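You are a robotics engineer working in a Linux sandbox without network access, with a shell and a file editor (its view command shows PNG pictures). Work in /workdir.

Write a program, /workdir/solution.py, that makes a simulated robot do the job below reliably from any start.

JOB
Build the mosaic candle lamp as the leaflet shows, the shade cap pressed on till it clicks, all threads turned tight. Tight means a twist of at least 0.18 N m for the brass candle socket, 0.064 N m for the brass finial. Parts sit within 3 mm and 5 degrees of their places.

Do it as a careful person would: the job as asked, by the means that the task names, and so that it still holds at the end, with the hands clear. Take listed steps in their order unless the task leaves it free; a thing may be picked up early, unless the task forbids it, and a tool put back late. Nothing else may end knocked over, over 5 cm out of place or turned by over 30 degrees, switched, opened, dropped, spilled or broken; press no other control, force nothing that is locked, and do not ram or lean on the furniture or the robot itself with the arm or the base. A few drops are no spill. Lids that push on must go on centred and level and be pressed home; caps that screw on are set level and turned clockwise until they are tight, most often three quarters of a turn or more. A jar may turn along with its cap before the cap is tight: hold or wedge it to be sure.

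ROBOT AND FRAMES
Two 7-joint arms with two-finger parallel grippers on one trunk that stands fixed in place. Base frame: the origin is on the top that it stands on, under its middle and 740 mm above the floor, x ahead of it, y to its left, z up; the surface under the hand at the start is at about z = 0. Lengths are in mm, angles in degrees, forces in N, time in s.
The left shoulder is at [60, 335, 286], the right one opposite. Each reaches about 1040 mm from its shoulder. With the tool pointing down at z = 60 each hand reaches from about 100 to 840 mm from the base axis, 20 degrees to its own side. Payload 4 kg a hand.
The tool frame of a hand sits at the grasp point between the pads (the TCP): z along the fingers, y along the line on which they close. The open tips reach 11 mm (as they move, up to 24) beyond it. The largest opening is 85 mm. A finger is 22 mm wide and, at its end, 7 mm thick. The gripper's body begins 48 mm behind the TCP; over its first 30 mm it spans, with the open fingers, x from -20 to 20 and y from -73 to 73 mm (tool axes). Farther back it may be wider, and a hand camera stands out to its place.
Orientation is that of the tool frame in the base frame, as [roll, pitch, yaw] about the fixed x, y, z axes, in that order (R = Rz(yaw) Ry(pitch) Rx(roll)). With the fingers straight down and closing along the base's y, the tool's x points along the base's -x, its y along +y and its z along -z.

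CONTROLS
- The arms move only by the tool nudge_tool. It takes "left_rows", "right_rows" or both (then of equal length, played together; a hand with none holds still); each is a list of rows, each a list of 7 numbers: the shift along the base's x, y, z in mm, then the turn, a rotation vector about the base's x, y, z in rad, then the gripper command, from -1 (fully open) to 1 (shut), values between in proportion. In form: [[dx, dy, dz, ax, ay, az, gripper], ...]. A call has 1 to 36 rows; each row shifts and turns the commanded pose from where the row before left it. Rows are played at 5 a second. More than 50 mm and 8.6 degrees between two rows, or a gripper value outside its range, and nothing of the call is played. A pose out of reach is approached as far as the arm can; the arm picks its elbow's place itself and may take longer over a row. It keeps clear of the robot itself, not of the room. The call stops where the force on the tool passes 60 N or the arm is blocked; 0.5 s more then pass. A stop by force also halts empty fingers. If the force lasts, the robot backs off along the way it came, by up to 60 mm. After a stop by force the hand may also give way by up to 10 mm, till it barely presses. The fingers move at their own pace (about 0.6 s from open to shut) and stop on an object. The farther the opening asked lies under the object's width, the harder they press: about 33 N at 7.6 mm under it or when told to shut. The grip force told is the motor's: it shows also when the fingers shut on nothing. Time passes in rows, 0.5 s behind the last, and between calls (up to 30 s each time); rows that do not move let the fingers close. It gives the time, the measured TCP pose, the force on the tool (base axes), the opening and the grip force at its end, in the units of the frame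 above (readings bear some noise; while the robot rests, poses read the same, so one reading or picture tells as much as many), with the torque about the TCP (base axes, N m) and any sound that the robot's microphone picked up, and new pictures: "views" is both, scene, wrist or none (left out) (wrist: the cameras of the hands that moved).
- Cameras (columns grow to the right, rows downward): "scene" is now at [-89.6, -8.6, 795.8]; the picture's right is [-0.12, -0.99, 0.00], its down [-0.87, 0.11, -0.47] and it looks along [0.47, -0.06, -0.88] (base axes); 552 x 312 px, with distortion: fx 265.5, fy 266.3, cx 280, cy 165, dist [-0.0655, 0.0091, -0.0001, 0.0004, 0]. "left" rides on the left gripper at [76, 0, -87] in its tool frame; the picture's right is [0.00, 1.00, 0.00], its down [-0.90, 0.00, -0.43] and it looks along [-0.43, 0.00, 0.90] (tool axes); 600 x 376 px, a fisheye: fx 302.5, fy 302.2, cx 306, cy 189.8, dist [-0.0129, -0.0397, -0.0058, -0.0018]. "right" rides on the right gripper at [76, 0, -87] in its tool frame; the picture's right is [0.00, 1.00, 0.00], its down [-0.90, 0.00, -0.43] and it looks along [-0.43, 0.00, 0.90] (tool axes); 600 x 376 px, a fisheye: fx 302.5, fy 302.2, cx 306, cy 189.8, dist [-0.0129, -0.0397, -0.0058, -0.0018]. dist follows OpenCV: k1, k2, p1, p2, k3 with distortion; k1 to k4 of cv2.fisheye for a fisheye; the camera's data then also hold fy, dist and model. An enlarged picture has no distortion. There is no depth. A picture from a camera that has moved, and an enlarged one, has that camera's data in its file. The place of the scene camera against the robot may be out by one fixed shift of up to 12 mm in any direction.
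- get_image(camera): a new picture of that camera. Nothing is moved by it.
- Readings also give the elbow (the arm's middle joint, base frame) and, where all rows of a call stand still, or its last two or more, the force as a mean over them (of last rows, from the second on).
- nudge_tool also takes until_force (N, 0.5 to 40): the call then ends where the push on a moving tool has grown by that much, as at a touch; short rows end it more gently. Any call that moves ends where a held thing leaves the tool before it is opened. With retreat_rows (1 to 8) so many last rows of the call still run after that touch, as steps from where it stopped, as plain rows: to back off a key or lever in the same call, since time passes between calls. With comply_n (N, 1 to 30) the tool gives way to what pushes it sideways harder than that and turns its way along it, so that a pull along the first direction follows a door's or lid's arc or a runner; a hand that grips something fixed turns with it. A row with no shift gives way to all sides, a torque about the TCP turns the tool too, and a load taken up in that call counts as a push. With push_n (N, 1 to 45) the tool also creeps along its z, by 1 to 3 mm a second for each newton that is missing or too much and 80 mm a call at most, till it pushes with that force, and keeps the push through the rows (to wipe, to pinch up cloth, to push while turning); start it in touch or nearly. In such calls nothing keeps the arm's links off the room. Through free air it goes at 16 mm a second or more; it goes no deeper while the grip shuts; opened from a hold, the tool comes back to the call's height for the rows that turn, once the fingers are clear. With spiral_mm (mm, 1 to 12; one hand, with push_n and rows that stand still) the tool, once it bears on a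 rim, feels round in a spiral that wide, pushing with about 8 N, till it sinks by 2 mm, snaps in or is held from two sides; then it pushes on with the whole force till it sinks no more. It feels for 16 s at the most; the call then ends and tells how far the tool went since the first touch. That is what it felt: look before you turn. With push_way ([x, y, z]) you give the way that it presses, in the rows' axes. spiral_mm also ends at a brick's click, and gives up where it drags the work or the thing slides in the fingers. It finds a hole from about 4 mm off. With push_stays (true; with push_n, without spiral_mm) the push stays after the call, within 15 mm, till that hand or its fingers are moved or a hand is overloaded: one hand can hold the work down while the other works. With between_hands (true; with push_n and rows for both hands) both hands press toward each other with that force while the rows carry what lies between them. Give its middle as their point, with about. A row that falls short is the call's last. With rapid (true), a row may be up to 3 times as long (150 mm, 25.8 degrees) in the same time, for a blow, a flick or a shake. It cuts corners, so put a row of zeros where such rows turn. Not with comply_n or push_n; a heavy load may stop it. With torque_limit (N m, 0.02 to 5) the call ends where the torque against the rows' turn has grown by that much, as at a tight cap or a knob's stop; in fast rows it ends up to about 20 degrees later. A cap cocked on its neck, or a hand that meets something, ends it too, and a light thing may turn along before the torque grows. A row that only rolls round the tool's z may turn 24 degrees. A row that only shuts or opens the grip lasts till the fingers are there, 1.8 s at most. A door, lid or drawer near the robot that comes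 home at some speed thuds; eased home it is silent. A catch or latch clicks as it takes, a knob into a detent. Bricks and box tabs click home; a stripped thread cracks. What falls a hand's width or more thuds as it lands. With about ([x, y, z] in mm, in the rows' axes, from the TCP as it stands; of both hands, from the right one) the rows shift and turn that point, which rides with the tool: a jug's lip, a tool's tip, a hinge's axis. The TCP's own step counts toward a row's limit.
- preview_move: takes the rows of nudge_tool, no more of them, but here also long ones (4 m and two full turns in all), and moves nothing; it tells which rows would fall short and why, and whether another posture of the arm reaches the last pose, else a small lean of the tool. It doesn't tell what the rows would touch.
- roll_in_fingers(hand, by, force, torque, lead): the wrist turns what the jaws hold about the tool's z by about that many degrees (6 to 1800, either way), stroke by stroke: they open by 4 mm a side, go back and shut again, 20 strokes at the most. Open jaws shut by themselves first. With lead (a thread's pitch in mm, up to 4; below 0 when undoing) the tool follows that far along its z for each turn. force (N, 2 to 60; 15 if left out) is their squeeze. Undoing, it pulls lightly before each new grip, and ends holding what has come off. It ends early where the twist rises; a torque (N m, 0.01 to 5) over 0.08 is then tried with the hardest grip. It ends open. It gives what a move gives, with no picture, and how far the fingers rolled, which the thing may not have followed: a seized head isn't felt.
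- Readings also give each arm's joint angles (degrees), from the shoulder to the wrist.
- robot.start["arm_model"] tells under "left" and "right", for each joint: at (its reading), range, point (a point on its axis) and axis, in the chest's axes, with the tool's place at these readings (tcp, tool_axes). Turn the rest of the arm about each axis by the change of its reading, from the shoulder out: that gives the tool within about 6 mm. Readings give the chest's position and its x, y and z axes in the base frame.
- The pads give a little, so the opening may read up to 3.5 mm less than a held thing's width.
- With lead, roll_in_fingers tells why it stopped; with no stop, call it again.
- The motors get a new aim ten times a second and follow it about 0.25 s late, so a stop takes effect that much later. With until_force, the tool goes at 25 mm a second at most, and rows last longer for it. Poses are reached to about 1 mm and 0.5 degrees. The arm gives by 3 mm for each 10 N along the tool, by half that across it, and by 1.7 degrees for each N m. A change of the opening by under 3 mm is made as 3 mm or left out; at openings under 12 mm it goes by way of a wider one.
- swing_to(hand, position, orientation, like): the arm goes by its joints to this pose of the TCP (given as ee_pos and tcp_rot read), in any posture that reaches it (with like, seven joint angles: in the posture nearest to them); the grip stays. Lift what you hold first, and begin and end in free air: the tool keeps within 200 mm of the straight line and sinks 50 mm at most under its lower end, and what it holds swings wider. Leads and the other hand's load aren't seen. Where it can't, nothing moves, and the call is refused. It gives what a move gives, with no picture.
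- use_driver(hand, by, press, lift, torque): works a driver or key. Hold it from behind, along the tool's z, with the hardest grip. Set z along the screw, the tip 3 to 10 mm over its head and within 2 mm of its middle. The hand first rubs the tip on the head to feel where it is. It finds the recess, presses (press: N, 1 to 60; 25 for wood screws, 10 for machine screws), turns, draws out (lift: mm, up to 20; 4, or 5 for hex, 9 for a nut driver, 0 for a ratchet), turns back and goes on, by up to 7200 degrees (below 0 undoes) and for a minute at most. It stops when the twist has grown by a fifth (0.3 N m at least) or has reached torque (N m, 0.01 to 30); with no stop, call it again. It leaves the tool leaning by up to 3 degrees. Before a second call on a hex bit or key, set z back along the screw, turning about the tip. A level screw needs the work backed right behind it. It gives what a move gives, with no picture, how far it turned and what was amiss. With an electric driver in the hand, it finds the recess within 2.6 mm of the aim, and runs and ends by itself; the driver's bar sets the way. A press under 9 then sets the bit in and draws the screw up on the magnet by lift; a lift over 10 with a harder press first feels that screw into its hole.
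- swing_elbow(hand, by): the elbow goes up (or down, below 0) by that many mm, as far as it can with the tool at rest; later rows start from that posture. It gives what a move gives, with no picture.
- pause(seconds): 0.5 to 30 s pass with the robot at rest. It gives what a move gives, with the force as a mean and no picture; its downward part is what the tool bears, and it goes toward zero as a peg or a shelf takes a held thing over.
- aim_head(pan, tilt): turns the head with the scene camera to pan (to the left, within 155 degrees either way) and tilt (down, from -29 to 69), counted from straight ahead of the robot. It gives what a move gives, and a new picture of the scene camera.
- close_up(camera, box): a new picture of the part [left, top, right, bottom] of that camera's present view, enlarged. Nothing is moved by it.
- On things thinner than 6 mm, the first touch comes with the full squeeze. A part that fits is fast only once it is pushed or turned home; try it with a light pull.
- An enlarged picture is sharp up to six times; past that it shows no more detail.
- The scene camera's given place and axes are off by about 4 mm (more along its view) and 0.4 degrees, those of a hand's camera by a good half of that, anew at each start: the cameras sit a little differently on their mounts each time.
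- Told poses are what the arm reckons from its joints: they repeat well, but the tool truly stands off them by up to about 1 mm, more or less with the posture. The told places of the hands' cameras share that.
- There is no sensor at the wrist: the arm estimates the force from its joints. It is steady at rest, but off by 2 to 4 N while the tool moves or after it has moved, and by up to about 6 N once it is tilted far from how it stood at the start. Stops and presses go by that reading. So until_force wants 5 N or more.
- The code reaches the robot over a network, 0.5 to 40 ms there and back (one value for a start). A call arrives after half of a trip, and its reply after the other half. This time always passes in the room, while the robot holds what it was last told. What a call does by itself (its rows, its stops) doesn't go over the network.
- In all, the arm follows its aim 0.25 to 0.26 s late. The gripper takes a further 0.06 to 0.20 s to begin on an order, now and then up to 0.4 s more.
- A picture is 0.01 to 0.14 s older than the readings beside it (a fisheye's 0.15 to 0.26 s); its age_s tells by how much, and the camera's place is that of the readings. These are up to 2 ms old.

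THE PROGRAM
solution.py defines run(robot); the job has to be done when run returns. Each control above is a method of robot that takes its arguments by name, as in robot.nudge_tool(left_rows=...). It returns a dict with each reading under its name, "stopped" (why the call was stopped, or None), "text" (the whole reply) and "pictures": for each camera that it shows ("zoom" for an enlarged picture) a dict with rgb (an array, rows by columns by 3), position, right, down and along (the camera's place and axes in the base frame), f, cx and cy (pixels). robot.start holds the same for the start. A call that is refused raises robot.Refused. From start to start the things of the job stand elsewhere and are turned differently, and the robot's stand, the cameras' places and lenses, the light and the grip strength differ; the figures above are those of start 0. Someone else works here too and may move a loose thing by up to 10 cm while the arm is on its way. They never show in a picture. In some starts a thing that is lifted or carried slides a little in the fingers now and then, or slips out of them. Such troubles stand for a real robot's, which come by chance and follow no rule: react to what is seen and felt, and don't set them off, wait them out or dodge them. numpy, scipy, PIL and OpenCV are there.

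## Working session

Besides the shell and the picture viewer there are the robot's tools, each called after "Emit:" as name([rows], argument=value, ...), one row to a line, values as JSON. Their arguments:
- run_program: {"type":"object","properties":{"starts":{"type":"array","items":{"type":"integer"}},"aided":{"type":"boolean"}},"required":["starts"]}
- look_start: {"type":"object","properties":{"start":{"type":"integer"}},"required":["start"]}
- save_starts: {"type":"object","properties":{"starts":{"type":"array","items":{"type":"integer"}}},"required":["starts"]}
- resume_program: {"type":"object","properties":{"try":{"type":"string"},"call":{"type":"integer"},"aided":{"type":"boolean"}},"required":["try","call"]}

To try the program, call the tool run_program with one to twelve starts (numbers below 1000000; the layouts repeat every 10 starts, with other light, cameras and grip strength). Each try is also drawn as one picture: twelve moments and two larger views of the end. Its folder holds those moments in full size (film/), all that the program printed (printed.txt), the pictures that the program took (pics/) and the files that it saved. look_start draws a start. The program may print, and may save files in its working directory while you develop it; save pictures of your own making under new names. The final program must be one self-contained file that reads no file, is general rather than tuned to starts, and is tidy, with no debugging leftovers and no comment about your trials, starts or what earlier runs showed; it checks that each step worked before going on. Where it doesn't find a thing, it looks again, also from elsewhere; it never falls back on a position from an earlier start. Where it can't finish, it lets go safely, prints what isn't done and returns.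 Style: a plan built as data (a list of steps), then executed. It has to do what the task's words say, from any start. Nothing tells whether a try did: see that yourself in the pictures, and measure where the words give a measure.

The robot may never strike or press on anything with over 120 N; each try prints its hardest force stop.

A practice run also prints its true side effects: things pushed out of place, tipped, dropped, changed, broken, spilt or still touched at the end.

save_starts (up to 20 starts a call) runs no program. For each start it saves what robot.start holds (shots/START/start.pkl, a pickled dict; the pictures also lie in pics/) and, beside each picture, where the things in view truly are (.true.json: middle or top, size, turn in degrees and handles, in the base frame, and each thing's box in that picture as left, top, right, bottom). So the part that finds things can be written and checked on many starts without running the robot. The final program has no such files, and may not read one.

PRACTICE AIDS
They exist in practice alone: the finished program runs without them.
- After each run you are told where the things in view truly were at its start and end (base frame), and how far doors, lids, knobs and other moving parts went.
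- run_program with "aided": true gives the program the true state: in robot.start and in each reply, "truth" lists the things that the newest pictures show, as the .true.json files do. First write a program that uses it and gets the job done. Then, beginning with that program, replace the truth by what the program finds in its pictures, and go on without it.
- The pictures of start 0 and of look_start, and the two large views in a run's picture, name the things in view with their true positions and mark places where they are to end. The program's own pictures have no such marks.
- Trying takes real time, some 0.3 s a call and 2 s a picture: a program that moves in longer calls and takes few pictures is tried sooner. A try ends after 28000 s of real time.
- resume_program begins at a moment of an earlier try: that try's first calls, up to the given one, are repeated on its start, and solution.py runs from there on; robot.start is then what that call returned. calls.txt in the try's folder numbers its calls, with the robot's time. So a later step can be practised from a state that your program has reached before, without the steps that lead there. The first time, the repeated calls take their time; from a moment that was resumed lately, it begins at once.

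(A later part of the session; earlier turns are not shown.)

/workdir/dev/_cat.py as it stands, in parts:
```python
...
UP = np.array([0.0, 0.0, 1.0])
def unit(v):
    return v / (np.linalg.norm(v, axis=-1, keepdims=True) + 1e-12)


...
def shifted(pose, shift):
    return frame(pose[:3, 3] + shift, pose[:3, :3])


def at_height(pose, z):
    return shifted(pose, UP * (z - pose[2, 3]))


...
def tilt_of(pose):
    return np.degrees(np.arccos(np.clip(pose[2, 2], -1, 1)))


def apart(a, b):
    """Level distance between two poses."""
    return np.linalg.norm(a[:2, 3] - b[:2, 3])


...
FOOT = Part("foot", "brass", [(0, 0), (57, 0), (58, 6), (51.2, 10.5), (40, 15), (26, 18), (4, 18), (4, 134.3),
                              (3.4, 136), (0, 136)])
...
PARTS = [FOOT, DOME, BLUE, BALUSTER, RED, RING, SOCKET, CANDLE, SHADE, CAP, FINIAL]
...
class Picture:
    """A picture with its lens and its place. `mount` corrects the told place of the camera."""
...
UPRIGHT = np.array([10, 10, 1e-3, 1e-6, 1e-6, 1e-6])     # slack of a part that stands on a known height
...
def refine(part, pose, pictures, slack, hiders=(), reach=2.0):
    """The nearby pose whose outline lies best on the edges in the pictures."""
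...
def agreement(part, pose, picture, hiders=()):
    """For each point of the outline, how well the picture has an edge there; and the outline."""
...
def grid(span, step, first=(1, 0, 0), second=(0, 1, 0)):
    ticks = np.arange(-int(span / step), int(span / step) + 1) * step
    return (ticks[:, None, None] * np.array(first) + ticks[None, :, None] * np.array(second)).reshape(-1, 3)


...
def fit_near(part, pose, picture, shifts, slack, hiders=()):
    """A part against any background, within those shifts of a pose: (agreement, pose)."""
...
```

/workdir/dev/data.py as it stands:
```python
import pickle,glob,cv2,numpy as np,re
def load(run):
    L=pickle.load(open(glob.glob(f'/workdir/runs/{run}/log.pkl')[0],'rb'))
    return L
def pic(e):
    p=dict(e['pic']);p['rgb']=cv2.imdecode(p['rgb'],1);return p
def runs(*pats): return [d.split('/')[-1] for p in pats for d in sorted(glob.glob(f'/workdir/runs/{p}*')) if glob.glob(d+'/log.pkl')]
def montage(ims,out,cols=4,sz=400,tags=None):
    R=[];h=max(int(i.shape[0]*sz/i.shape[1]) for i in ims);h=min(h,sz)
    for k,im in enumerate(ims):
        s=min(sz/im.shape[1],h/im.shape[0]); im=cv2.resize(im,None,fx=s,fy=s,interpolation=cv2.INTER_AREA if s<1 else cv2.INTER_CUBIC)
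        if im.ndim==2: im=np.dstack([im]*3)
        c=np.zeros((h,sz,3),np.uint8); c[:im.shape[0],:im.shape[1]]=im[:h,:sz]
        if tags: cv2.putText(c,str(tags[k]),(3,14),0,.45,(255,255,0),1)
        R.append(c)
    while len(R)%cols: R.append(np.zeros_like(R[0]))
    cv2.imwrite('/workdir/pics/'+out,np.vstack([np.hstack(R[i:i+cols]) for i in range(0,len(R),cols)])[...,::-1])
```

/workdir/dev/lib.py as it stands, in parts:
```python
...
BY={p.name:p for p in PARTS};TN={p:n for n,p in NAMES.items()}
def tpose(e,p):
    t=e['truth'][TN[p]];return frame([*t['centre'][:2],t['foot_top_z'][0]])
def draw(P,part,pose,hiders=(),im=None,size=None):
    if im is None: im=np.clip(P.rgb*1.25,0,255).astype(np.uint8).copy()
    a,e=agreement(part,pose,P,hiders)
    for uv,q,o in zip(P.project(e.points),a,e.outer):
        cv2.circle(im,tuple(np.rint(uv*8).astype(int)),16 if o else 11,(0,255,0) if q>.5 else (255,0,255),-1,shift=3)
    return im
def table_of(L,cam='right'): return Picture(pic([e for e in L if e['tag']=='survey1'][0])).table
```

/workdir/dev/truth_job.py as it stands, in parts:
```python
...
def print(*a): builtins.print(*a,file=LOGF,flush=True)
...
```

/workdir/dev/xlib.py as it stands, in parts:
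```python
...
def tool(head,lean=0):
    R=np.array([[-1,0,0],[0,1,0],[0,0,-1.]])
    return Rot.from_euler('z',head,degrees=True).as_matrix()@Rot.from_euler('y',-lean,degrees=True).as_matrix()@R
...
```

```bash
cd /workdir; grep -n "STROKE\|DOWN\|SEAT" runs/019_start2/printed.txt | head -60; grep -B3 -A6 "STROKE [67]" runs/019_start2/printed.txt | cut -c1-330 | head -80
```

```text
26:DOWN dome 69.0 70
30:SEAT dome 18.0 18 0
43:DOWN blue bead 67.0 68
47:SEAT blue bead 42.0 42 0
60:DOWN baluster 59.7 61
65:SEAT baluster 60.0 60 0
79:DOWN red bead 104.1 101
83:SEAT red bead 104.0 104 0
96:DOWN shade ring 122.2 119
100:SEAT shade ring 122.0 122 0
113:DOWN candle socket 133.5
115:STROKE 0 144 None
123:STROKE 1 444 None
130:STROKE 2 744 None
137:STROKE 3 1044 None
145:STROKE 4 1344 None
152:STROKE 5 1643 None
159:STROKE 6 1943 None
167:STROKE 7 2164 stopped in row 20 (right hand): the torque grew by the amount asked; the commanded pose is now the measured one
171:SEAT candle socket 126.0 126 0
185:DOWN candle 140.8 138
189:SEAT candle 141.0 141 0
   219.1 nudge r [337.9, -58.2, 172.6] [179.8, -0.3, -145.2] F [0.0, -0.3, 0.3] Tz 0.0 w 44.4 0.0 q [2, 35, -63, 107, 35, 60, 135] el 634  
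   220.0 nudge r [338.0, -58.4, 172.7] [179.9, -0.4, -145.2] F [0.0, -1.3, 0.7] Tz -0.03 w 32.4 32.3 q [2, 35, -63, 107, 35, 60, 135] el 634  
   226.2 nudge r [337.8, -58.3, 171.6] [-180.0, -0.3, -85.1] F [0.8, 0.4, -0.1] Tz -0.1 w 32.4 32.7 q [54, 20, 12, 109, -5, 51, -124] el 680  
STROKE 6 1943 None
   227.9 nudge r [337.7, -58.6, 172.5] [179.9, -0.3, -85.1] F [1.1, -0.6, 1.0] Tz -0.11 w 44.0 0.1 q [54, 20, 12, 109, -5, 51, -124] el 680  
CHANGE brass candle socket [338.0, -59.0, 144.0] -> [338.0, -59.0, 141.0] tilt 0
   [127.0, 156.0] 0 116.0 foot 136.0 [338.0, -59.0, 68.0]
   233.3 nudge r [337.9, -58.3, 173.0] [180.0, -0.2, -156.9] F [0.0, 0.3, 0.5] Tz -0.13 w 44.4 0.0 q [4, 33, -59, 107, 33, 59, 126] el 643  
   234.4 nudge r [338.1, -58.1, 172.7] [179.9, -0.2, -145.2] F [0.3, -0.3, -0.2] Tz -0.05 w 44.0 0.1 q [2, 34, -62, 107, 35, 60, 136] el 636  
   235.5 nudge r [338.6, -58.2, 172.7] [179.9, -0.2, -145.2] F [0.6, -0.1, -0.1] Tz -0.06 w 32.4 32.9 q [2, 34, -62, 107, 35, 60, 136] el 636  
   239.9 nudge r [338.1, -58.5, 171.9] [180.0, -0.3, -6.2] F [1.3, 0.4, -0.2] Tz -0.22 w 32.0 32.8 q [40, 20, -5, 109, 3, 50, -53] el 681 stopped in row 20 (right hand): the torque grew by the amount asked; the commanded pose is now the measured one 
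STROKE 7 2164 stopped in row 20 (right hand): the torque grew by the amount asked; the commanded pose is now the measured one
   240.8 nudge r [337.0, -58.2, 172.2] [180.0, -0.3, -6.2] F [1.0, -0.5, -0.1] Tz -0.03 w 44.0 0.0 q [40, 20, -5, 109, 3, 50, -53] el 681  
   [127.0, 156.0] 0 116.0 foot 136.0 [338.0, -59.0, 68.0]
   241.9 nudge r [335.9, -58.4, 214.4] [180.0, -0.3, -6.2] F [1.7, 0.3, -0.3] Tz -0.12 w 44.0 0.1 q [40, 17, -6, 105, 2, 58, -53] el 689  
SEAT candle socket 126.0 126 0
grasp candle clear 26 dh 30
travel clear 31 z 214 196
```

```bash
cd /workdir; tail -n 70 runs/019_start5/printed.txt | cut -c1-300; echo; tail -n 30 runs/020_start3/trace.txt | cut -c1-250
```

```text
   228.1 nudge r [388.8, -83.6, 168.6] [-179.9, -0.2, -92.7] F [0.5, 0.6, -1.2] Tz 0.17 w 44.5 0.0 q [50, 23, 18, 106, -8, 52, -121] el 672  
CHANGE brass candle socket [389.0, -84.0, 145.0] -> [389.0, -84.0, 142.0] tilt 0
   [128.0, 157.0] 0 95.0 foot 165.0 [389.0, -84.0, 68.0]
   233.7 nudge r [389.1, -84.6, 168.7] [-180.0, 0.2, -152.5] F [0.0, 0.9, -0.7] Tz 0.29 w 44.5 0.0 q [-2, 36, -58, 104, 35, 60, 137] el 631  
   234.6 nudge r [389.0, -84.4, 168.9] [180.0, 0.2, -152.8] F [0.1, 0.9, -0.7] Tz 0.26 w 44.5 0.1 q [-2, 36, -58, 104, 35, 60, 137] el 631  
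   235.7 nudge r [388.9, -84.1, 169.0] [179.9, 0.2, -152.8] F [0.7, 0.5, -0.7] Tz 0.22 w 32.4 29.8 q [-2, 36, -58, 104, 35, 60, 137] el 631  
   242.3 nudge r [388.7, -84.0, 168.1] [-180.0, 0.0, -92.7] F [1.4, 0.2, -0.8] Tz 0.23 w 32.4 29.6 q [50, 23, 18, 106, -9, 52, -121] el 671  
STROKE 7 1956 None
   244.2 nudge r [389.0, -83.8, 168.7] [-180.0, -0.1, -92.7] F [1.2, -0.6, -0.2] Tz 0.19 w 44.5 0.0 q [50, 23, 18, 106, -9, 52, -121] el 672  
   [128.0, 157.0] 0 95.0 foot 165.0 [389.0, -84.0, 68.0]
   249.7 nudge r [389.1, -84.2, 168.9] [-179.7, 0.1, -152.5] F [-0.3, 0.8, -1.3] Tz 0.44 w 44.5 0.0 q [-1, 36, -58, 104, 35, 60, 137] el 631  
   250.6 nudge r [389.1, -84.1, 169.1] [-179.6, 0.1, -152.7] F [-0.3, 0.8, -1.3] Tz 0.44 w 44.5 0.1 q [-1, 36, -58, 104, 35, 60, 137] el 632  
   252.2 nudge r [389.0, -83.8, 169.2] [-179.7, 0.1, -152.7] F [-0.7, 2.2, -1.3] Tz 0.35 w 32.4 30.5 q [-1, 36, -58, 104, 35, 60, 137] el 632  
   257.0 nudge r [388.3, -83.6, 168.0] [-179.9, 0.0, -34.9] F [0.3, 1.0, -0.7] Tz 0.12 w 32.0 29.5 q [40, 23, 4, 106, -2, 51, -70] el 673 stopped in row 22 (right hand): the torque grew by the amount asked; the commanded pose is now the measured one 
STROKE 8 2198 stopped in row 22 (right hand): the torque grew by the amount asked; the commanded pose is now the measured one
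   258.1 nudge r [388.3, -83.7, 168.0] [-179.9, 0.0, -34.7] F [0.4, 0.9, -0.9] Tz 0.26 w 44.1 0.0 q [40, 23, 4, 106, -2, 51, -69] el 673  
   [128.0, 157.0] 0 95.0 foot 165.0 [389.0, -84.0, 68.0]
   259.2 nudge r [388.0, -84.0, 214.1] [-179.9, 0.0, -34.7] F [0.4, 0.7, -2.0] Tz 0.38 w 44.1 0.1 q [40, 19, 4, 101, -2, 59, -70] el 683  
CHANGE brass candle socket [389.0, -84.0, 142.0] -> [389.0, -84.0, 140.0] tilt 0
SEAT candle socket 126.0 126 0
grasp candle clear 25 dh 30
travel clear 31 z 214 196
   263.1 nudge r [456.0, -174.8, 145.9] [179.8, 0.2, 67.2] F [-1.0, 0.7, 0.1] Tz 0.06 w 46.8 0.1 q [11, 28, -15, 104, 9, 50, 37] el 659  
   264.2 nudge r [456.0, -174.4, 85.4] [179.8, 0.2, 67.2] F [-1.1, 0.5, -1.4] Tz 0.25 w 46.8 0.0 q [12, 34, -13, 108, 12, 40, 35] el 636  
   266.5 nudge r [455.8, -174.7, 45.9] [179.8, 0.2, 67.2] F [-0.7, -0.2, -1.1] Tz 0.38 w 46.8 0.0 q [14, 38, -11, 110, 13, 34, 34] el 617  
   268.0 nudge r [455.9, -174.9, 46.0] [179.8, 0.2, 67.1] F [-0.6, -0.1, -1.1] Tz 0.36 w 24.2 29.8 q [14, 38, -11, 110, 13, 33, 34] el 617  
travel clear 25 z 226 226
   270.5 nudge r [389.3, -83.9, 211.2] [-180.0, -0.2, 52.5] F [-0.7, 1.5, -0.5] Tz 0.17 w 24.2 29.9 q [24, 21, -16, 101, 7, 59, 9] el 680  
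CHANGE short lamp candle [456.0, -175.0, 19.0] -> [389.0, -84.0, 184.0] tilt 1
INHAND candle [-0.5 -0.1  0.2] tilt 1 w 24.2
   271.5 nudge r [389.4, -84.1, 211.3] [-180.0, -0.2, 52.5] F [-0.7, 1.5, -0.5] Tz 0.17 w 24.2 30.1 q [24, 21, -16, 101, 7, 59, 9] el 680  
   273.6 nudge r [388.9, -84.1, 186.6] [-180.0, -0.2, 52.5] F [0.5, 0.8, 1.1] Tz 0.26 w 24.2 29.8 q [25, 22, -16, 104, 7, 55, 9] el 674 stopped in row 8 (right hand): the force on the tool changed by as much as was asked; the commanded pose now lies on the row's line, as far along as the tool got 
DOWN candle 140.6 138
   274.7 nudge r [388.9, -84.1, 186.6] [-180.0, -0.2, 52.5] F [0.7, 0.7, 0.5] Tz 0.27 w 39.8 0.0 q [25, 22, -16, 104, 7, 55, 9] el 674  
   275.8 nudge r [388.7, -84.2, 237.5] [-180.0, -0.2, 52.5] F [0.1, 0.0, -1.6] Tz 0.04 w 39.8 0.0 q [24, 19, -17, 98, 6, 64, 10] el 685  
CHANGE short lamp candle [389.0, -84.0, 184.0] -> [389.0, -83.0, 160.0] tilt 0
SEAT candle 141.0 141 0
grasp shade clear 25 dh -30
travel clear 25 z 237 224
   278.6 nudge r [102.0, 178.2, 224.1] [179.7, 0.1, 70.0] F [0.3, 0.4, -1.2] Tz 0.09 w 65.5 0.0 q [70, 34, -25, 79, 15, 71, -27] el 637  
   279.8 nudge r [102.4, 177.4, 163.8] [179.8, 0.1, 69.9] F [0.6, -0.2, -1.2] Tz 0.21 w 65.5 0.1 q [71, 37, -24, 85, 16, 61, -29] el 622  
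   282.1 nudge r [103.0, 178.0, 124.1] [179.8, 0.1, 69.9] F [0.3, -0.8, -1.5] Tz 0.32 w 65.5 0.2 q [71, 40, -23, 88, 18, 56, -30] el 609  
   283.8 nudge r [103.2, 178.0, 124.0] [179.8, 0.0, 69.9] F [0.5, -1.0, -1.6] Tz 0.26 w 43.7 29.5 q [71, 40, -23, 88, 18, 56, -30] el 609  
{'get_image': [40, 50.73029351234436], 'nudge_tool': [117, 329.24148988723755], 'swing_to': [2, 9.974181413650513], 'close_up': [47, 49.42840123176575]}
Traceback (most recent call last):
  File "solution.py", line 513, in run
    try: j.run()
         ~~~~~^^
  File "solution.py", line 509, in run
    for p in (CANDLE,SHADE,CAP): s.drop_on(p)
                                 ~~~~~~~~~^^^
  File "solution.py", line 449, in drop_on
    h=s.right;tool=s.bring(part)
                   ~~~~~~~^^^^^^
  File "solution.py", line 426, in bring
    rel=s.pick(part)
  File "solution.py", line 420, in pick
    s.zoom('gripz:'+part.name,was[:3,3]+UP*part.height/2,np.hypot(part.radius,part.height/2)+14)
    ~~~~~~^^^^^^^^^^^^^^^^^^^^^^^^^^^^^^^^^^^^^^^^^^^^^^^^^^^^^^^^^^^^^^^^^^^^^^^^^^^^^^^^^^^^^^
  File "solution.py", line 376, in zoom
    r=s.link.call('close_up',camera=cam,box=box);s.take(r);s.rec(tag,r['pictures']['zoom'],r)
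                                                 ~~~~~~^^^
  File "solution.py", line 366, in take
    if old and (np.abs(np.subtract(old['centre'],t['centre'])).max()>1.5 or abs(old['tilt']-t['tilt'])>1): print('CHANGE',t['name'],old['centre'],'->',t['centre'],'tilt',t['tilt'])
                                                                                ~~~^^^^^^^^
KeyError: 'tilt'

   200.8 nudge r [165.7, -98.4, 123.5] [180.0, -0.2, 81.2] F [-0.4, -2.3, 0.7] Tz 0.14 w 65.5 0.2 q [40, 14, -29, 135, 12, 33, 2] el 695  
   202.4 nudge r [165.8, -98.2, 123.5] [180.0, -0.2, 81.3] F [-0.4, -3.0, 0.9] Tz 0.04 w 43.9 38.4 q [40, 14, -29, 135, 12, 33, 2] el 695  
travel clear 26 z 329 329
   206.0 nudge r [438.7, -77.8, 325.1] [-179.7, -0.2, 49.5] F [-2.3, -1.6, -2.9] Tz 0.25 w 43.9 38.7 q [22, 21, -16, 78, 6, 82, 11] el 678  
CHANGE mosaic lamp shade [166.0, -98.0, 59.0] -> [438.0, -77.0, 261.0] tilt 0
INHAND shade [-0.1 -0.6  0.6] tilt 0 w 43.9
   206.9 nudge r [438.6, -77.6, 324.4] [-179.7, -0.2, 49.5] F [-2.2, -1.7, -2.2] Tz 0.19 w 43.9 38.4 q [22, 21, -16, 78, 6, 82, 11] el 678  
   211.8 nudge r [439.1, -77.6, 249.7] [-179.7, -0.1, 49.5] F [0.0, 0.0, -2.2] Tz 0.07 w 43.9 39.1 q [22, 24, -16, 88, 6, 69, 10] el 672 stopped in row 21 (right hand): the force on the tool changed by as much as was asked; the commanded pose now lie
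DOWN shade 125.7 123
   212.9 nudge r [439.1, -77.6, 249.8] [-179.7, -0.2, 49.5] F [0.1, 0.0, 0.1] Tz 0.07 w 59.5 0.0 q [22, 24, -16, 88, 6, 69, 10] el 672  
   214.0 nudge r [438.8, -77.8, 300.2] [-179.7, -0.2, 49.5] F [-0.4, -0.4, -1.9] Tz -0.18 w 59.5 0.0 q [22, 22, -16, 82, 6, 77, 11] el 677  
CHANGE mosaic lamp shade [438.0, -77.0, 261.0] -> [438.0, -77.0, 185.0] tilt 0
SEAT shade 126.0 126 0
grasp shade cap clear 121 dh 0
travel clear 21 z 300 200
   217.0 nudge r [638.5, -329.0, 124.4] [179.9, -0.1, 15.5] F [-0.2, -0.6, -0.8] Tz 0.13 w 74.4 0.1 q [-1, 46, -3, 72, 2, 62, 14] el 580  
   218.2 nudge r [638.7, -329.1, 65.2] [179.9, -0.1, 15.5] F [0.6, -0.7, -2.9] Tz -0.02 w 74.4 0.1 q [-1, 50, -3, 75, 3, 54, 14] el 557  
   220.5 nudge r [638.1, -328.7, 24.6] [179.9, -0.1, 15.5] F [2.4, 0.6, 0.5] Tz 0.08 w 74.4 0.0 q [-1, 53, -2, 77, 3, 50, 14] el 537  
   222.1 nudge r [638.9, -328.7, 24.7] [179.9, -0.1, 15.5] F [0.2, -0.5, 1.6] Tz 0.11 w 52.0 38.5 q [-1, 54, -2, 77, 3, 50, 14] el 537  
travel clear 36 z 305 305
   225.6 nudge r [509.7, -167.1, 305.0] [179.7, -0.1, 37.2] F [-1.2, -2.1, -0.1] Tz 0.21 w 0.0 22.5 q [13, 24, -10, 77, 5, 80, 14] el 670 stopped in row 14 (right hand): the held thing left the tool; the commanded pose is now the measured one ['heard
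LOST shade cap the right hand did not arrive: stopped in row 14 (right hand): the held thing left the tool; the commanded pose is now the measured one
CHANGE brass shade cap [639.0, -329.0, 18.0] -> [266.0, -75.0, 34.0] tilt 66
   229.1 pause r [509.7, -167.1, 304.9] [179.8, -0.1, 37.1] F [-1.5, -1.7, 0.0] Tz 0.16 w 0.0 22.8 q [13, 24, -10, 77, 4, 80, 14] el 670  
CHANGE brass shade cap [266.0, -75.0, 34.0] -> [186.0, 35.0, 15.0] tilt 142
   230.0 nudge r [509.7, -167.1, 304.9] [179.8, -0.1, 37.1] F [-1.2, -1.9, 0.0] Tz 0.17 w 0.0 23.0 q [13, 24, -10, 77, 4, 80, 14] el 670  
   231.3 nudge r [509.7, -167.1, 304.8] [179.8, -0.1, 37.1] F [-1.2, -1.9, 0.2] Tz 0.17 w 84.8 0.1 q [13, 24, -10, 77, 4, 80, 14] el 670  
{'name': 'brass shade cap', 'centre': [186.0, 35.0, 15.0], 'size': [52.0, 52.0, 36.0], 'yaw': 125.0, 'tilt': 142, 'foot_top_z': [-19.0, 50.0]}
TROUBLE lying shade cap
{'get_image': [48, 99.66472434997559], 'nudge_tool': [97, 283.9666392803192], 'swing_to': [2, 9.319806575775146], 'close_up': [51, 83.7548098564148], 'pause': [1, 2.8755834102630615]}
```

```bash
cd /workdir; grep -h -A12 "LOST" runs/020*/trace.txt | cut -c1-330 | head -90; cat shots/0/pics/000_scene.true.json | head -c 1500
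```

```text
LOST dome the right hand did not arrive: stopped in row 4 (right hand): the held thing left the tool; the commanded pose is now the measured one
CHANGE brass dome [703.0, -189.0, 12.0] -> [709.0, -191.0, 12.0] tilt 0
   41.0 pause r [703.4, -189.9, 149.6] [-179.9, 0.1, 27.9] F [0.6, -0.3, 1.1] Tz 0.1 w 0.0 28.4 q [9, 57, -9, 44, 8, 80, 12] el 517  
   42.2 nudge r [703.3, -190.0, 220.5] [-179.9, 0.0, 27.9] F [1.4, 0.9, 0.6] Tz 0.01 w 0.0 28.2 q [10, 55, -9, 34, 7, 91, 13] el 526  
   43.5 nudge r [703.2, -189.9, 220.1] [-179.9, 0.1, 27.9] F [1.5, 1.0, 0.5] Tz 0.02 w 85.1 0.0 q [10, 55, -9, 34, 7, 91, 13] el 526  
{'name': 'brass dome', 'centre': [709.0, -191.0, 12.0], 'size': [52.0, 49.0, 24.0], 'yaw': 128.0, 'tilt': 0, 'foot_top_z': [0.0, 24.0]}
grasp dome clear 52 dh 0
travel clear 96 z 220 124
   45.0 nudge r [708.6, -191.0, 124.0] [180.0, -0.1, 27.4] F [1.5, -1.1, 0.0] Tz 0.1 w 72.5 0.1 q [9, 59, -9, 45, 8, 76, 12] el 506  
   46.2 nudge r [708.9, -191.6, 63.9] [180.0, -0.1, 27.4] F [0.2, -0.5, 1.7] Tz 0.1 w 72.5 0.1 q [9, 62, -8, 49, 8, 69, 12] el 485  
   48.5 nudge r [708.9, -191.5, 24.3] [180.0, -0.1, 27.4] F [0.1, -0.6, 1.9] Tz 0.07 w 72.5 0.0 q [9, 65, -8, 51, 8, 65, 12] el 467  
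CHANGE brass dome [709.0, -191.0, 12.0] -> [762.0, -215.0, 12.0] tilt 0
   50.1 nudge r [708.9, -191.3, 124.3] [180.0, -0.2, 27.4] F [1.1, -0.9, -0.2] Tz -0.03 w 72.5 0.0 q [9, 58, -8, 45, 7, 76, 12] el 506  
--
LOST shade cap the right hand did not arrive: stopped in row 14 (right hand): the held thing left the tool; the commanded pose is now the measured one
CHANGE brass shade cap [639.0, -329.0, 18.0] -> [266.0, -75.0, 34.0] tilt 66
   229.1 pause r [509.7, -167.1, 304.9] [179.8, -0.1, 37.1] F [-1.5, -1.7, 0.0] Tz 0.16 w 0.0 22.8 q [13, 24, -10, 77, 4, 80, 14] el 670  
CHANGE brass shade cap [266.0, -75.0, 34.0] -> [186.0, 35.0, 15.0] tilt 142
   230.0 nudge r [509.7, -167.1, 304.9] [179.8, -0.1, 37.1] F [-1.2, -1.9, 0.0] Tz 0.17 w 0.0 23.0 q [13, 24, -10, 77, 4, 80, 14] el 670  
   231.3 nudge r [509.7, -167.1, 304.8] [179.8, -0.1, 37.1] F [-1.2, -1.9, 0.2] Tz 0.17 w 84.8 0.1 q [13, 24, -10, 77, 4, 80, 14] el 670  
{'name': 'brass shade cap', 'centre': [186.0, 35.0, 15.0], 'size': [52.0, 52.0, 36.0], 'yaw': 125.0, 'tilt': 142, 'foot_top_z': [-19.0, 50.0]}
TROUBLE lying shade cap
{'get_image': [48, 99.66472434997559], 'nudge_tool': [97, 283.9666392803192], 'swing_to': [2, 9.319806575775146], 'close_up': [51, 83.7548098564148], 'pause': [1, 2.8755834102630615]}
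--
LOST baluster the right hand did not arrive: stopped in row 4 (right hand): the held thing left the tool; the commanded pose is now the measured one
CHANGE brass baluster [706.0, -281.0, 22.0] -> [752.0, -273.0, 15.0] tilt 99
   79.7 pause r [706.1, -280.6, 158.9] [180.0, -0.2, 30.2] F [-0.5, -0.4, -0.4] Tz 0.0 w 0.0 23.4 q [0, 54, -11, 48, 9, 78, 22] el 530  
   80.8 nudge r [706.0, -280.8, 220.6] [180.0, -0.3, 30.2] F [0.7, 1.0, -0.1] Tz -0.04 w 0.0 23.8 q [1, 53, -11, 40, 9, 87, 22] el 542  
   82.2 nudge r [706.2, -280.8, 220.6] [180.0, -0.3, 30.2] F [0.9, 0.9, -0.2] Tz -0.04 w 85.3 0.0 q [1, 53, -11, 40, 9, 88, 22] el 541  
{'name': 'brass baluster', 'centre': [752.0, -273.0, 15.0], 'size': [33.0, 31.0, 44.0], 'yaw': 90.0, 'tilt': 99, 'foot_top_z': [-11.0, 40.0]}
TROUBLE lying baluster
{'get_image': [23, 50.773242712020874], 'nudge_tool': [33, 72.19683194160461], 'swing_to': [2, 8.548704385757446], 'close_up': [23, 38.763471841812134], 'pause': [1, 2.9192235469818115]}
--
LOST dome the right hand did not arrive: stopped in row 13 (right hand): the held thing left the tool; the commanded pose is now the measured one
CHANGE brass dome [579.0, -160.0, 12.0] -> [369.0, -67.0, 54.0] tilt 98
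   44.4 pause r [388.8, -83.1, 170.4] [-179.8, 0.2, 52.4] F [-1.0, 0.8, -0.3] Tz 0.01 w 0.0 21.8 q [21, 25, -22, 104, 11, 53, 5] el 669  
CHANGE brass dome [369.0, -67.0, 54.0] -> [340.0, -23.0, 12.0] tilt 180
CHANGE brass shade ring [305.0, 28.0, 8.0] -> [303.0, 31.0, 8.0] tilt 0
   45.6 nudge r [388.8, -82.7, 220.4] [-179.8, 0.1, 52.4] F [-0.1, -0.7, -1.6] Tz -0.22 w 0.0 22.0 q [20, 21, -23, 99, 9, 62, 7] el 680  
   47.0 nudge r [388.9, -83.0, 220.2] [-179.8, 0.1, 52.5] F [-0.2, 0.2, -1.0] Tz -0.18 w 85.0 0.0 q [20, 21, -23, 99, 9, 62, 7] el 678  
{'name': 'brass dome', 'centre': [340.0, -23.0, 12.0], 'size': [52.0, 49.0, 24.0], 'yaw': -34.0, 'tilt': 180, 'foot_top_z': [0.0, 24.0]}
TROUBLE lying dome
{'get_image': [15, 36.23534345626831], 'nudge_tool': [15, 29.436352968215942], 'swing_to': [2, 7.8415656089782715], 'close_up': [16, 30.594713926315308], 'pause': [1, 2.702363967895508]}
--
LOST candle socket the right hand did not arrive: stopped in row 5 (right hand): the held thing left the tool; the commanded pose is now the measured one
CHANGE brass candle socket [273.0, 166.0, 15.0] -> [215.0, 169.0, 16.0] tilt 87
   136.0 pause r [272.9, 165.8, 181.8] [180.0, 0.1, 82.1] F [0.5, -1.4, -0.5] Tz 0.05 w 0.0 20.8 q [51, 40, -28, 77, 19, 68, 1] el 608  
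   136.9 nudge r [273.1, 165.8, 220.2] [180.0, 0.0, 82.1] F [-0.3, 0.1, -0.5] Tz 0.11 w 0.0 20.8 q [51, 38, -29, 73, 18, 73, 2] el 618  
   138.3 nudge r [273.0, 165.8, 219.9] [180.0, 0.0, 82.1] F [-0.2, 0.0, -0.2] Tz 0.1 w 85.2 0.1 q [51, 38, -29, 73, 18, 73, 2] el 617  
{'name': 'brass candle socket', 'centre': [216.0, 170.0, 16.0], 'size': [33.0, 33.0, 29.0], 'yaw': -123.0, 'tilt': 86, 'foot_top_z': [-1.0, 34.0]}
TROUBLE lying candle socket
{'get_image': [37, 67.78858757019043], 'nudge_tool': [64, 139.6283996105194], 'swing_to': [2, 8.588019132614136], 'close_up': [37, 67.1945731639862], 'pause': [1, 3.2520768642425537]}
{"time_s": 0.0, "things": [{"name": "brass lamp foot", "centre": [443.0, -140.0, 68.0], "size": [116.0, 116.0, 136.0], "yaw": 146.0, "tilt": 0, "foot_top_z": [0.0, 136.0], "box": [283, 112, 315, 150]}, {"name": "brass dome", "centre": [670.0, -230.0, 12.0], "size": [52.0, 49.0, 24.0], "yaw": 109.0, "tilt": 0, "foot_top_z": [0.0, 24.0], "box": [306, 82, 319, 93]}, {"name": "blue bead", "centre": [315.0, 72.0, 9.0], "size": [27.0, 26.0, 18.0], "yaw": 103.0, "tilt": 0, "foot_top_z": [0.0, 18.0], "box": [238, 170, 246, 177]}, {"name": "brass baluster", "centre": [544.0, -317.0, 22.0], "size": [33.0, 31.0, 44.0], "yaw": 120.0, "tilt": 0, "foot_top_z": [0.0, 44.0], "box": [336, 101, 345, 113]}, {"name": "red bead", "centre": [591.0, -65.0, 9.0], "size": [27.0, 26.0, 18.0], "yaw": 107.0, "tilt": 0, "foot_top_z": [0.0, 18.0], "box": [270, 102, 277, 110]}, {"name": "brass shade ring", "centre": [252.0, -23.0, 8.0], "size": [58.0, 58.0, 15.0], "yaw": 169.0, "tilt": 0, "foot_top_z": [0.0, 15.0], "box": [263, 178, 282, 196]}, {"name": "short lamp candle", "centre": [480.0, -271.0, 19.0], "size": [24.0, 24.0, 38.0], "yaw": 161.0, "tilt": 0, "foot_top_z": [0.0, 38.0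], "box": [329, 116, 336, 127]}, {"name": "mosaic lamp shade", "centre": [136.0, 51.0, 59.0], "size": [108.0, 108.0, 118.0], "yaw": 145.0, "tilt": 0, "foot_top_z": [0.0, 118.0], "box": [232, 202, 270, 240]}, {"name": "brass candle socket", "centre": [235.0, 103.0, 15.0], "size": [33.0, 33.0, 29.0], "yaw": -77.0, "tilt": 0, "foot
```

```bash
cd /workdir/dev; cat > bend.py <<'EOF'
from lib import *
import re
rows=[]
for f in glob.glob('/workdir/runs/02*/trace.txt')+glob.glob('/workdir/runs/019*/printed.txt'):
    for l in open(f):
        m=re.search(r' r (\[.*?\]) (\[.*?\]) F .* q (\[.*?\]) el (\d+)',l)
        if m: rows.append([eval(g) for g in m.groups()])
S=np.array([60,-335,286.]);out=[]
for p,r,q,el in rows:
    R=Rotation.from_euler('xyz',r,degrees=True).as_matrix();w=np.array(p)-310*R[:,2];span=np.linalg.norm(w-S);al=unit(w-S)
    a=(421**2-314**2+span**2)/2/span;e=S+a*al+np.sqrt(max(421**2-a*a,0))*unit(UP-al[2]*al)
    out.append((np.degrees(np.arccos(unit(w-e)@R[:,2])),q[5],e[2],el,span,q[3]))
out=np.array(out);print(len(out));d=out[:,0]-out[:,1];print(np.percentile(d,[0,5,50,95,100]),np.percentile(out[:,2]-out[:,3],[0,5,50,95,100]))
print(out[np.argsort(out[:,0])[:8]].round(0));print(out[np.argsort(-out[:,4])[:5]].round(0));print(out[np.argsort(out[:,4])[:5]].round(0))
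EOF
python bend.py
cat > held.py <<'EOF'
from lib import *
M=pickle.load(open('mounts.pkl','rb'))
np.set_printoptions(suppress=True,linewidth=170,precision=2)
def fit_held(p,tool,P,guess):
    x,y,z=tool[:3,:3].T
    slack=np.r_[2*np.abs(x)+2*np.abs(z)+.7,np.abs(y)*.01+.002]
    return fit_near(p,guess,P,grid(8,.8,x,z),slack)
res={};on={};neg={}
for r in runs('018','019','020'):
    L=load(r);tb=table_of(L)
    e=[e for e in L if e['tag']=='calz1'][0];T=tpose(e,FOOT);off=(refine(FOOT,T,[Picture(pic(e),M[r],tb)],UPRIGHT,reach=3)-T)[:3,3]
    for e in L:
        k=e['tag'].split(':')
        if k[0]=='gripz':
            p=BY[k[1]];P=Picture(pic(e),M[r],tb);u=refine(p,shifted(tpose(e,p),off),[P],UPRIGHT)
            _,u2=fit_held(p,e['tool'],P,u);rel=np.linalg.inv(e['tool'])@u;bias=np.linalg.inv(u2)@u
        if k[0]=='heldz':
            p=BY[k[1]];P=Picture(pic(e),M[r],tb);T=shifted(tpose(e,p),off);g=e['tool']@rel
            a,q=fit_held(p,e['tool'],P,g);R=e['tool'][:3,:3]
            def er(q): return (q[:3,3]-g[:3,3])@R
            if np.abs((T-g)[:3,3]).max()<1.3: res.setdefault(p.name,[]).append(np.r_[er(q),er(q@bias),a])
            else: print(r,p.name,'true',er(T),'fit',er(q),'unbiased',er(q@bias),round(a,2))
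for k,v in res.items(): print('%-14s'%k,len(v),np.mean(v,0),np.std(v,0),np.min(v,0)[-1].round(2))
EOF
time python held.py
```

```text
1715
[-12.64710498  -5.81840144  -0.42160776   0.37331616   0.75776586] [-1.39608797e+00  1.22615662e-02  2.72856812e+00  3.10238895e+01
  7.44486645e+01]
[[  9.   9. 653. 653. 263. 142.]
 [ 10.   9. 653. 653. 264. 142.]
 [ 10.  10. 654. 653. 264. 141.]
 [ 10.  10. 653. 652. 264. 141.]
 [ 16.  17. 645. 644. 313. 132.]
 [ 16.  17. 645. 644. 313. 132.]
 [ 18.  19. 642. 640. 329. 130.]
 [ 18.  19. 642. 640. 329. 130.]]
[[ 88.  87. 418. 419. 723.  21.]
 [ 83.  83. 414. 413. 718.  25.]
 [ 88.  88. 453. 452. 718.  25.]
 [ 88.  88. 453. 454. 718.  26.]
 [ 88.  88. 453. 454. 718.  26.]]
[[  9.   9. 653. 653. 263. 142.]
 [ 10.   9. 653. 653. 264. 142.]
 [ 10.  10. 654. 653. 264. 141.]
 [ 10.  10. 653. 652. 264. 141.]
 [ 20.  20. 679. 678. 275. 139.]]
018_start1 dome true [ 0.73 -1.16 -0.09] fit [-0.07 -0.27 -0.2 ] unbiased [-0.21 -0.28 -0.01] 0.76
018_start1 candle true [ 1.28 -1.25 -0.52] fit [ 0.38 -0.28  0.38] unbiased [ 0.36 -0.16  0.1 ] 0.83
019_start2 blue bead true [ 1.66 -0.52  0.1 ] fit [ 1.31 -0.87 -0.32] unbiased [ 1.59 -0.88 -0.81] 0.7
019_start7 blue bead true [-2.2  -0.28 -0.5 ] fit [-1.63  0.32 -1.93] unbiased [-1.82  0.29 -1.71] 0.73
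019_start7 baluster true [ 1.07 -1.63 -0.28] fit [ 2.51 -1.64 -1.92] unbiased [ 0.39 -1.63 -0.16] 0.71
019_start7 shade true [-2.75  0.58  0.49] fit [-1.8   0.79 -0.  ] unbiased [-1.5   0.78 -0.06] 0.6
019_start7 finial true [-0.32 -2.11 -0.01] fit [ 0.5  -2.04 -0.39] unbiased [ 0.22 -2.03 -0.02] 0.61
019_start8 dome true [1.76 0.4  0.1 ] fit [ 1.47 -0.38 -0.59] unbiased [ 0.89 -0.38  0.32] 0.76
019_start8 red bead true [ 1.43  0.5  -0.2 ] fit [ 0.9  -0.09 -0.82] unbiased [-0.46 -0.06  0.73] 0.77
019_start8 shade true [-1.34  0.87  0.31] fit [-1.2  -0.08  0.23] unbiased [-1.03 -0.09  0.  ] 0.64
020_start110 shade true [-1.83  1.61  1.  ] fit [-0.26  0.91  0.15] unbiased [-0.27  0.91 -0.04] 0.63
020_start211 shade ring true [-1.61 -1.31  1.1 ] fit [-2.51 -0.79  0.17] unbiased [-2.81 -0.78  0.76] 0.75
020_start211 candle socket true [ 1.67 -0.37 -0.4 ] fit [ 0.7  -0.59 -0.38] unbiased [ 0.58 -0.62  0.01] 0.73
020_start211 shade true [ 2.19 -0.81  6.19] fit [ 2.26 -0.6   6.05] unbiased [ 2.35 -0.61  5.53] 0.59
020_start312 shade true [-1.24  1.21  0.51] fit [-0.59  0.42  0.16] unbiased [-0.55  0.46  0.12] 0.61
020_start4 blue bead true [ 1.24 -0.78 -0.61] fit [ 0.76  0.1  -0.74] unbiased [ 0.56  0.11 -0.46] 0.74
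020_start4 baluster true [ 0.36 -1.52  0.5 ] fit [ 1.36 -0.01 -1.19] unbiased [-0.83 -0.09  0.34] 0.71
020_start4 red bead true [ 1.36 -0.95  0.2 ] fit [ 1.22  0.14 -1.27] unbiased [ 0.22  0.12 -0.07] 0.8
020_start4 candle socket true [ 2.14 -0.8  -0.3 ] fit [ 1.04  0.41 -0.2 ] unbiased [1.03 0.37 0.01] 0.68
020_start413 candle true [1.04 1.31 0.  ] fit [-0.19  0.99  0.39] unbiased [-0.32  0.96  0.33] 0.85
020_start413 shade cap true [0.32 1.66 0.81] fit [0.17 0.96 0.44] unbiased [0.06 0.94 0.5 ] 0.74
020_start413 finial true [2.56 1.36 0.39] fit [ 2.8   1.62 -0.89] unbiased [1.67 1.45 1.01] 0.63
020_start514 dome true [-0.65 -0.55  3.1 ] fit [ 0.37 -0.32  1.86] unbiased [-0.12 -0.34  2.64] 0.74
020_start6 shade true [-1.14  0.92  0.41] fit [-0.73  0.48  0.66] unbiased [-0.68  0.49  0.29] 0.61
020_start716 baluster true [1.01 0.96 0.2 ] fit [ 1.82  0.24 -1.71] unbiased [-0.32  0.04 -0.35] 0.7
020_start716 red bead true [ 1.51  1.32 -0.1 ] fit [ 1.4   0.79 -1.92] unbiased [ 0.26  0.85 -0.62] 0.77
020_start716 candle true [ 1.57  1.25 -0.3 ] fit [ 1.26  0.85 -0.29] unbiased [ 0.96  0.8  -0.1 ] 0.79
020_start817 blue bead true [ 2.07  1.17 -0.31] fit [ 1.99  1.78 -1.85] unbiased [ 1.8   1.74 -1.61] 0.76
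blue bead      12 [ 0.74 -0.07 -1.35  0.18 -0.08 -0.61  0.74] [0.38 0.48 0.38 0.38 0.48 0.43 0.04] 0.67
baluster       12 [ 1.87 -0.23 -1.55 -0.35 -0.44 -0.01  0.71] [0.46 0.54 0.38 0.55 0.55 0.15 0.02] 0.68
red bead       12 [ 0.93  0.11 -1.33  0.33  0.08 -0.55  0.78] [0.38 0.39 0.7  0.42 0.39 0.68 0.03] 0.73
shade ring     14 [ 0.32  0.1  -0.78 -0.1   0.09  0.01  0.78] [0.4  0.39 0.25 0.4  0.4  0.17 0.02] 0.75
candle socket  12 [ 0.09  0.16 -0.62 -0.18  0.13 -0.02  0.73] [0.53 0.35 0.27 0.47 0.36 0.25 0.02] 0.69
shade          6 [-0.98 -0.32  1.72 -0.77 -0.33  1.53  0.61] [2.19 0.86 1.9  2.11 0.85 1.97 0.01] 0.59
shade cap      10 [ 0.12 -0.23 -0.13 -0.   -0.25 -0.04  0.71] [0.48 0.46 0.26 0.45 0.46 0.15 0.02] 0.69
finial         9 [ 0.4   0.22 -0.79 -0.03  0.25 -0.23  0.63] [0.55 0.54 0.45 0.53 0.54 0.53 0.03] 0.59
dome           13 [ 0.29 -0.06 -0.46 -0.05 -0.07  0.07  0.74] [0.31 0.26 0.4  0.36 0.25 0.34 0.04] 0.68
candle         11 [ 0.26 -0.17 -0.12  0.08 -0.1  -0.15  0.81] [0.53 0.56 0.39 0.39 0.51 0.25 0.02] 0.78
real	0m52.495s
user	0m50.268s
sys	0m0.508s
```

```bash
cd /workdir/dev; cat > onl.py <<'EOF'
from lib import *
M=pickle.load(open('mounts.pkl','rb'))
np.set_printoptions(suppress=True,linewidth=170,precision=2)
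on={};neg={};ims=[]
def fit(p,foot,P,hid):
    g=at_height(foot,p.seat)
    sh=(UP*np.arange(-8,p.entry-p.seat+4,.8)[:,None,None]+grid(1,1)).reshape(-1,3)
    return fit_near(p,g,P,sh,np.array([.5,.5,5,.02,.02,1e-6]),hid)
for r in runs('018','019','020'):
    L=load(r);tb=table_of(L)
    e=[e for e in L if e['tag']=='calz1'][0];T=tpose(e,FOOT);off=(refine(FOOT,T,[Picture(pic(e),M[r],tb)],UPRIGHT,reach=3)-T)[:3,3]
    for e in L:
        k=e['tag'].split(':')
        if k[0]=='onz':
            p=BY[k[1]];P=Picture(pic(e),M[r],tb);foot=shifted(tpose(e,FOOT),off);i=PARTS.index(p)
            hid=[(q,shifted(tpose(e,q),off)) for q in PARTS[:i]]
            T=shifted(tpose(e,p),off)
            a,q=fit(p,foot,P,hid)
            on.setdefault(p.name,[]).append(np.r_[apart(q,T),(q-T)[2,3],tilt_of(q),a])
            if abs((q-T)[2,3])>2.5 or a<.5: ims.append((draw(P,p,q,hid),'%s %.1f %.2f'%(r[4:],(q-T)[2,3],a)))
            if i<10:
                n=PARTS[i+1]
                try: a,q=fit(n,foot,P,hid+[(p,T)]);neg.setdefault(n.name,[]).append(a)
                except Exception as x: print(r,n.name,x)
for k,v in on.items(): print('%-14s'%k,len(v),np.min(v,0),np.median(v,0),np.max(v,0),'neg',np.round(np.nanmax(neg.get(k,[0])),2))
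print(len(ims))
if ims: montage([i for i,t in ims[:15]],'m.png',5,380,[t for i,t in ims])
EOF
time python onl.py
```

```text
dome           16 [ 0.31 -1.88  0.1   0.6 ] [0.68 0.13 0.25 0.68] [1.15 1.51 0.44 0.75] neg 0
blue bead      16 [0.09 2.16 0.03 0.8 ] [1.05 3.22 0.17 0.84] [1.9  4.82 0.32 0.87] neg 0.2
baluster       15 [0.7  0.09 0.7  0.7 ] [1.44 1.59 1.05 0.75] [1.87 2.6  1.29 0.79] neg 0.22
red bead       15 [1.17 1.62 0.31 0.74] [1.62 2.98 0.47 0.8 ] [2.29 3.7  0.67 0.83] neg 0.37
shade ring     15 [ 0.17 -0.41  0.04  0.7 ] [0.68 0.62 0.2  0.73] [1.36 1.13 0.62 0.77] neg 0.22
candle socket  14 [ 0.18 -1.09  0.31  0.55] [0.7  0.42 0.47 0.77] [1.59 1.39 0.9  0.8 ] neg 0.24
candle         14 [0.28 0.26 0.26 0.68] [1.01 1.67 0.8  0.71] [2.19 3.48 1.15 0.76] neg 0.39
shade          12 [ 0.19 -0.66  0.15  0.6 ] [ 0.62 -0.14  0.33  0.65] [0.84 0.14 0.57 0.7 ] neg 0.12
shade cap      11 [ 0.23 -0.55  0.31  0.69] [0.5  0.   0.58 0.71] [0.98 0.58 0.9  0.73] neg 0.4
finial         11 [ 0.17 -0.18  0.07  0.43] [0.97 1.76 0.47 0.47] [1.4  4.95 1.11 0.65] neg 0.39
37
real	1m32.714s
user	1m28.636s
sys	0m0.354s
```

```bash
cd /workdir/dev; cat > held2.py <<'EOF'
from lib import *
M=pickle.load(open('mounts.pkl','rb'))
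np.set_printoptions(suppress=True,linewidth=170,precision=2)
def fit_held(p,tool,P,guess):
    x,y,z=tool[:3,:3].T
    slack=np.r_[2*np.abs(x)+2*np.abs(z)+.7,np.abs(y)*.01+.002]
    return fit_near(p,guess,P,grid(8,.8,x,z),slack)
ims=[]
for r in runs('018','019','020'):
    L=load(r);tb=table_of(L)
    e=[e for e in L if e['tag']=='calz1'][0];T=tpose(e,FOOT);off=(refine(FOOT,T,[Picture(pic(e),M[r],tb)],UPRIGHT,reach=3)-T)[:3,3]
    for e in L:
        k=e['tag'].split(':')
        if k[-1]!='shade': continue
        if k[0]=='gripz':
            p=BY[k[1]];P0=P=Picture(pic(e),M[r],tb);u=refine(p,shifted(tpose(e,p),off),[P],UPRIGHT)
            _,u2=fit_held(p,e['tool'],P,u);rel=np.linalg.inv(e['tool'])@u;bias=np.linalg.inv(u2)@u
        if k[0]=='heldz':
            p=BY[k[1]];P=Picture(pic(e),M[r],tb);T=shifted(tpose(e,p),off);g=e['tool']@rel
            a,q=fit_held(p,e['tool'],P,g);R=e['tool'][:3,:3]
            def er(q): return (q[:3,3]-g[:3,3])@R
            print(r,'true',er(T),'fit',er(q),'unbiased',er(q@bias),round(a,2),round(agreement(p,g,P)[0].mean(),2),round(tilt_of(q),2))
            if abs(er(q)[0]-er(T)[0])>2: ims+=[draw(P0,p,u),draw(P,p,g),draw(P,p,q)]
if ims: montage(ims,'m.png',3,520)
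EOF
time python held2.py
```

```text
018_start1 true [-0.36 -0.23  1.  ] fit [-0.03  0.51  0.57] unbiased [0.29 0.51 0.16] 0.61 0.54 0.42
019_start7 true [-2.75  0.58  0.49] fit [-1.8   0.79 -0.  ] unbiased [-1.5   0.78 -0.06] 0.6 0.27 0.4
019_start8 true [-1.34  0.87  0.31] fit [-1.2  -0.08  0.23] unbiased [-1.03 -0.09  0.  ] 0.64 0.33 0.2
020_start110 true [-1.83  1.61  1.  ] fit [-0.26  0.91  0.15] unbiased [-0.27  0.91 -0.04] 0.63 0.35 0.48
020_start211 true [ 2.19 -0.81  6.19] fit [ 2.26 -0.6   6.05] unbiased [ 2.35 -0.61  5.53] 0.59 0.28 0.68
020_start3 true [-0.37 -0.06  0.6 ] fit [-3.7  -1.06  4.23] unbiased [-3.12 -1.11  4.23] 0.62 0.41 0.97
020_start312 true [-1.24  1.21  0.51] fit [-0.59  0.42  0.16] unbiased [-0.55  0.46  0.12] 0.61 0.45 0.27
020_start4 true [ 0.4  -0.16  0.2 ] fit [0.6  0.2  1.19] unbiased [0.7  0.24 0.79] 0.59 0.39 0.31
020_start413 true [-0.77 -0.43  0.4 ] fit [-4.36 -0.97  4.41] unbiased [-4.27 -0.93  4.3 ] 0.61 0.5 0.26
020_start6 true [-1.14  0.92  0.41] fit [-0.73  0.48  0.66] unbiased [-0.68  0.49  0.29] 0.61 0.48 0.45
020_start716 true [ 0.71 -0.9  -0.01] fit [ 0.81 -1.43  0.35] unbiased [ 0.79 -1.44  0.29] 0.6 0.4 0.24
020_start817 true [ 0.66  0.82 -0.19] fit [ 0.83  0.84 -0.45] unbiased [ 1.02  0.74 -0.58] 0.63 0.43 0.48
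real	0m8.057s
user	0m7.952s
sys	0m0.193s
```

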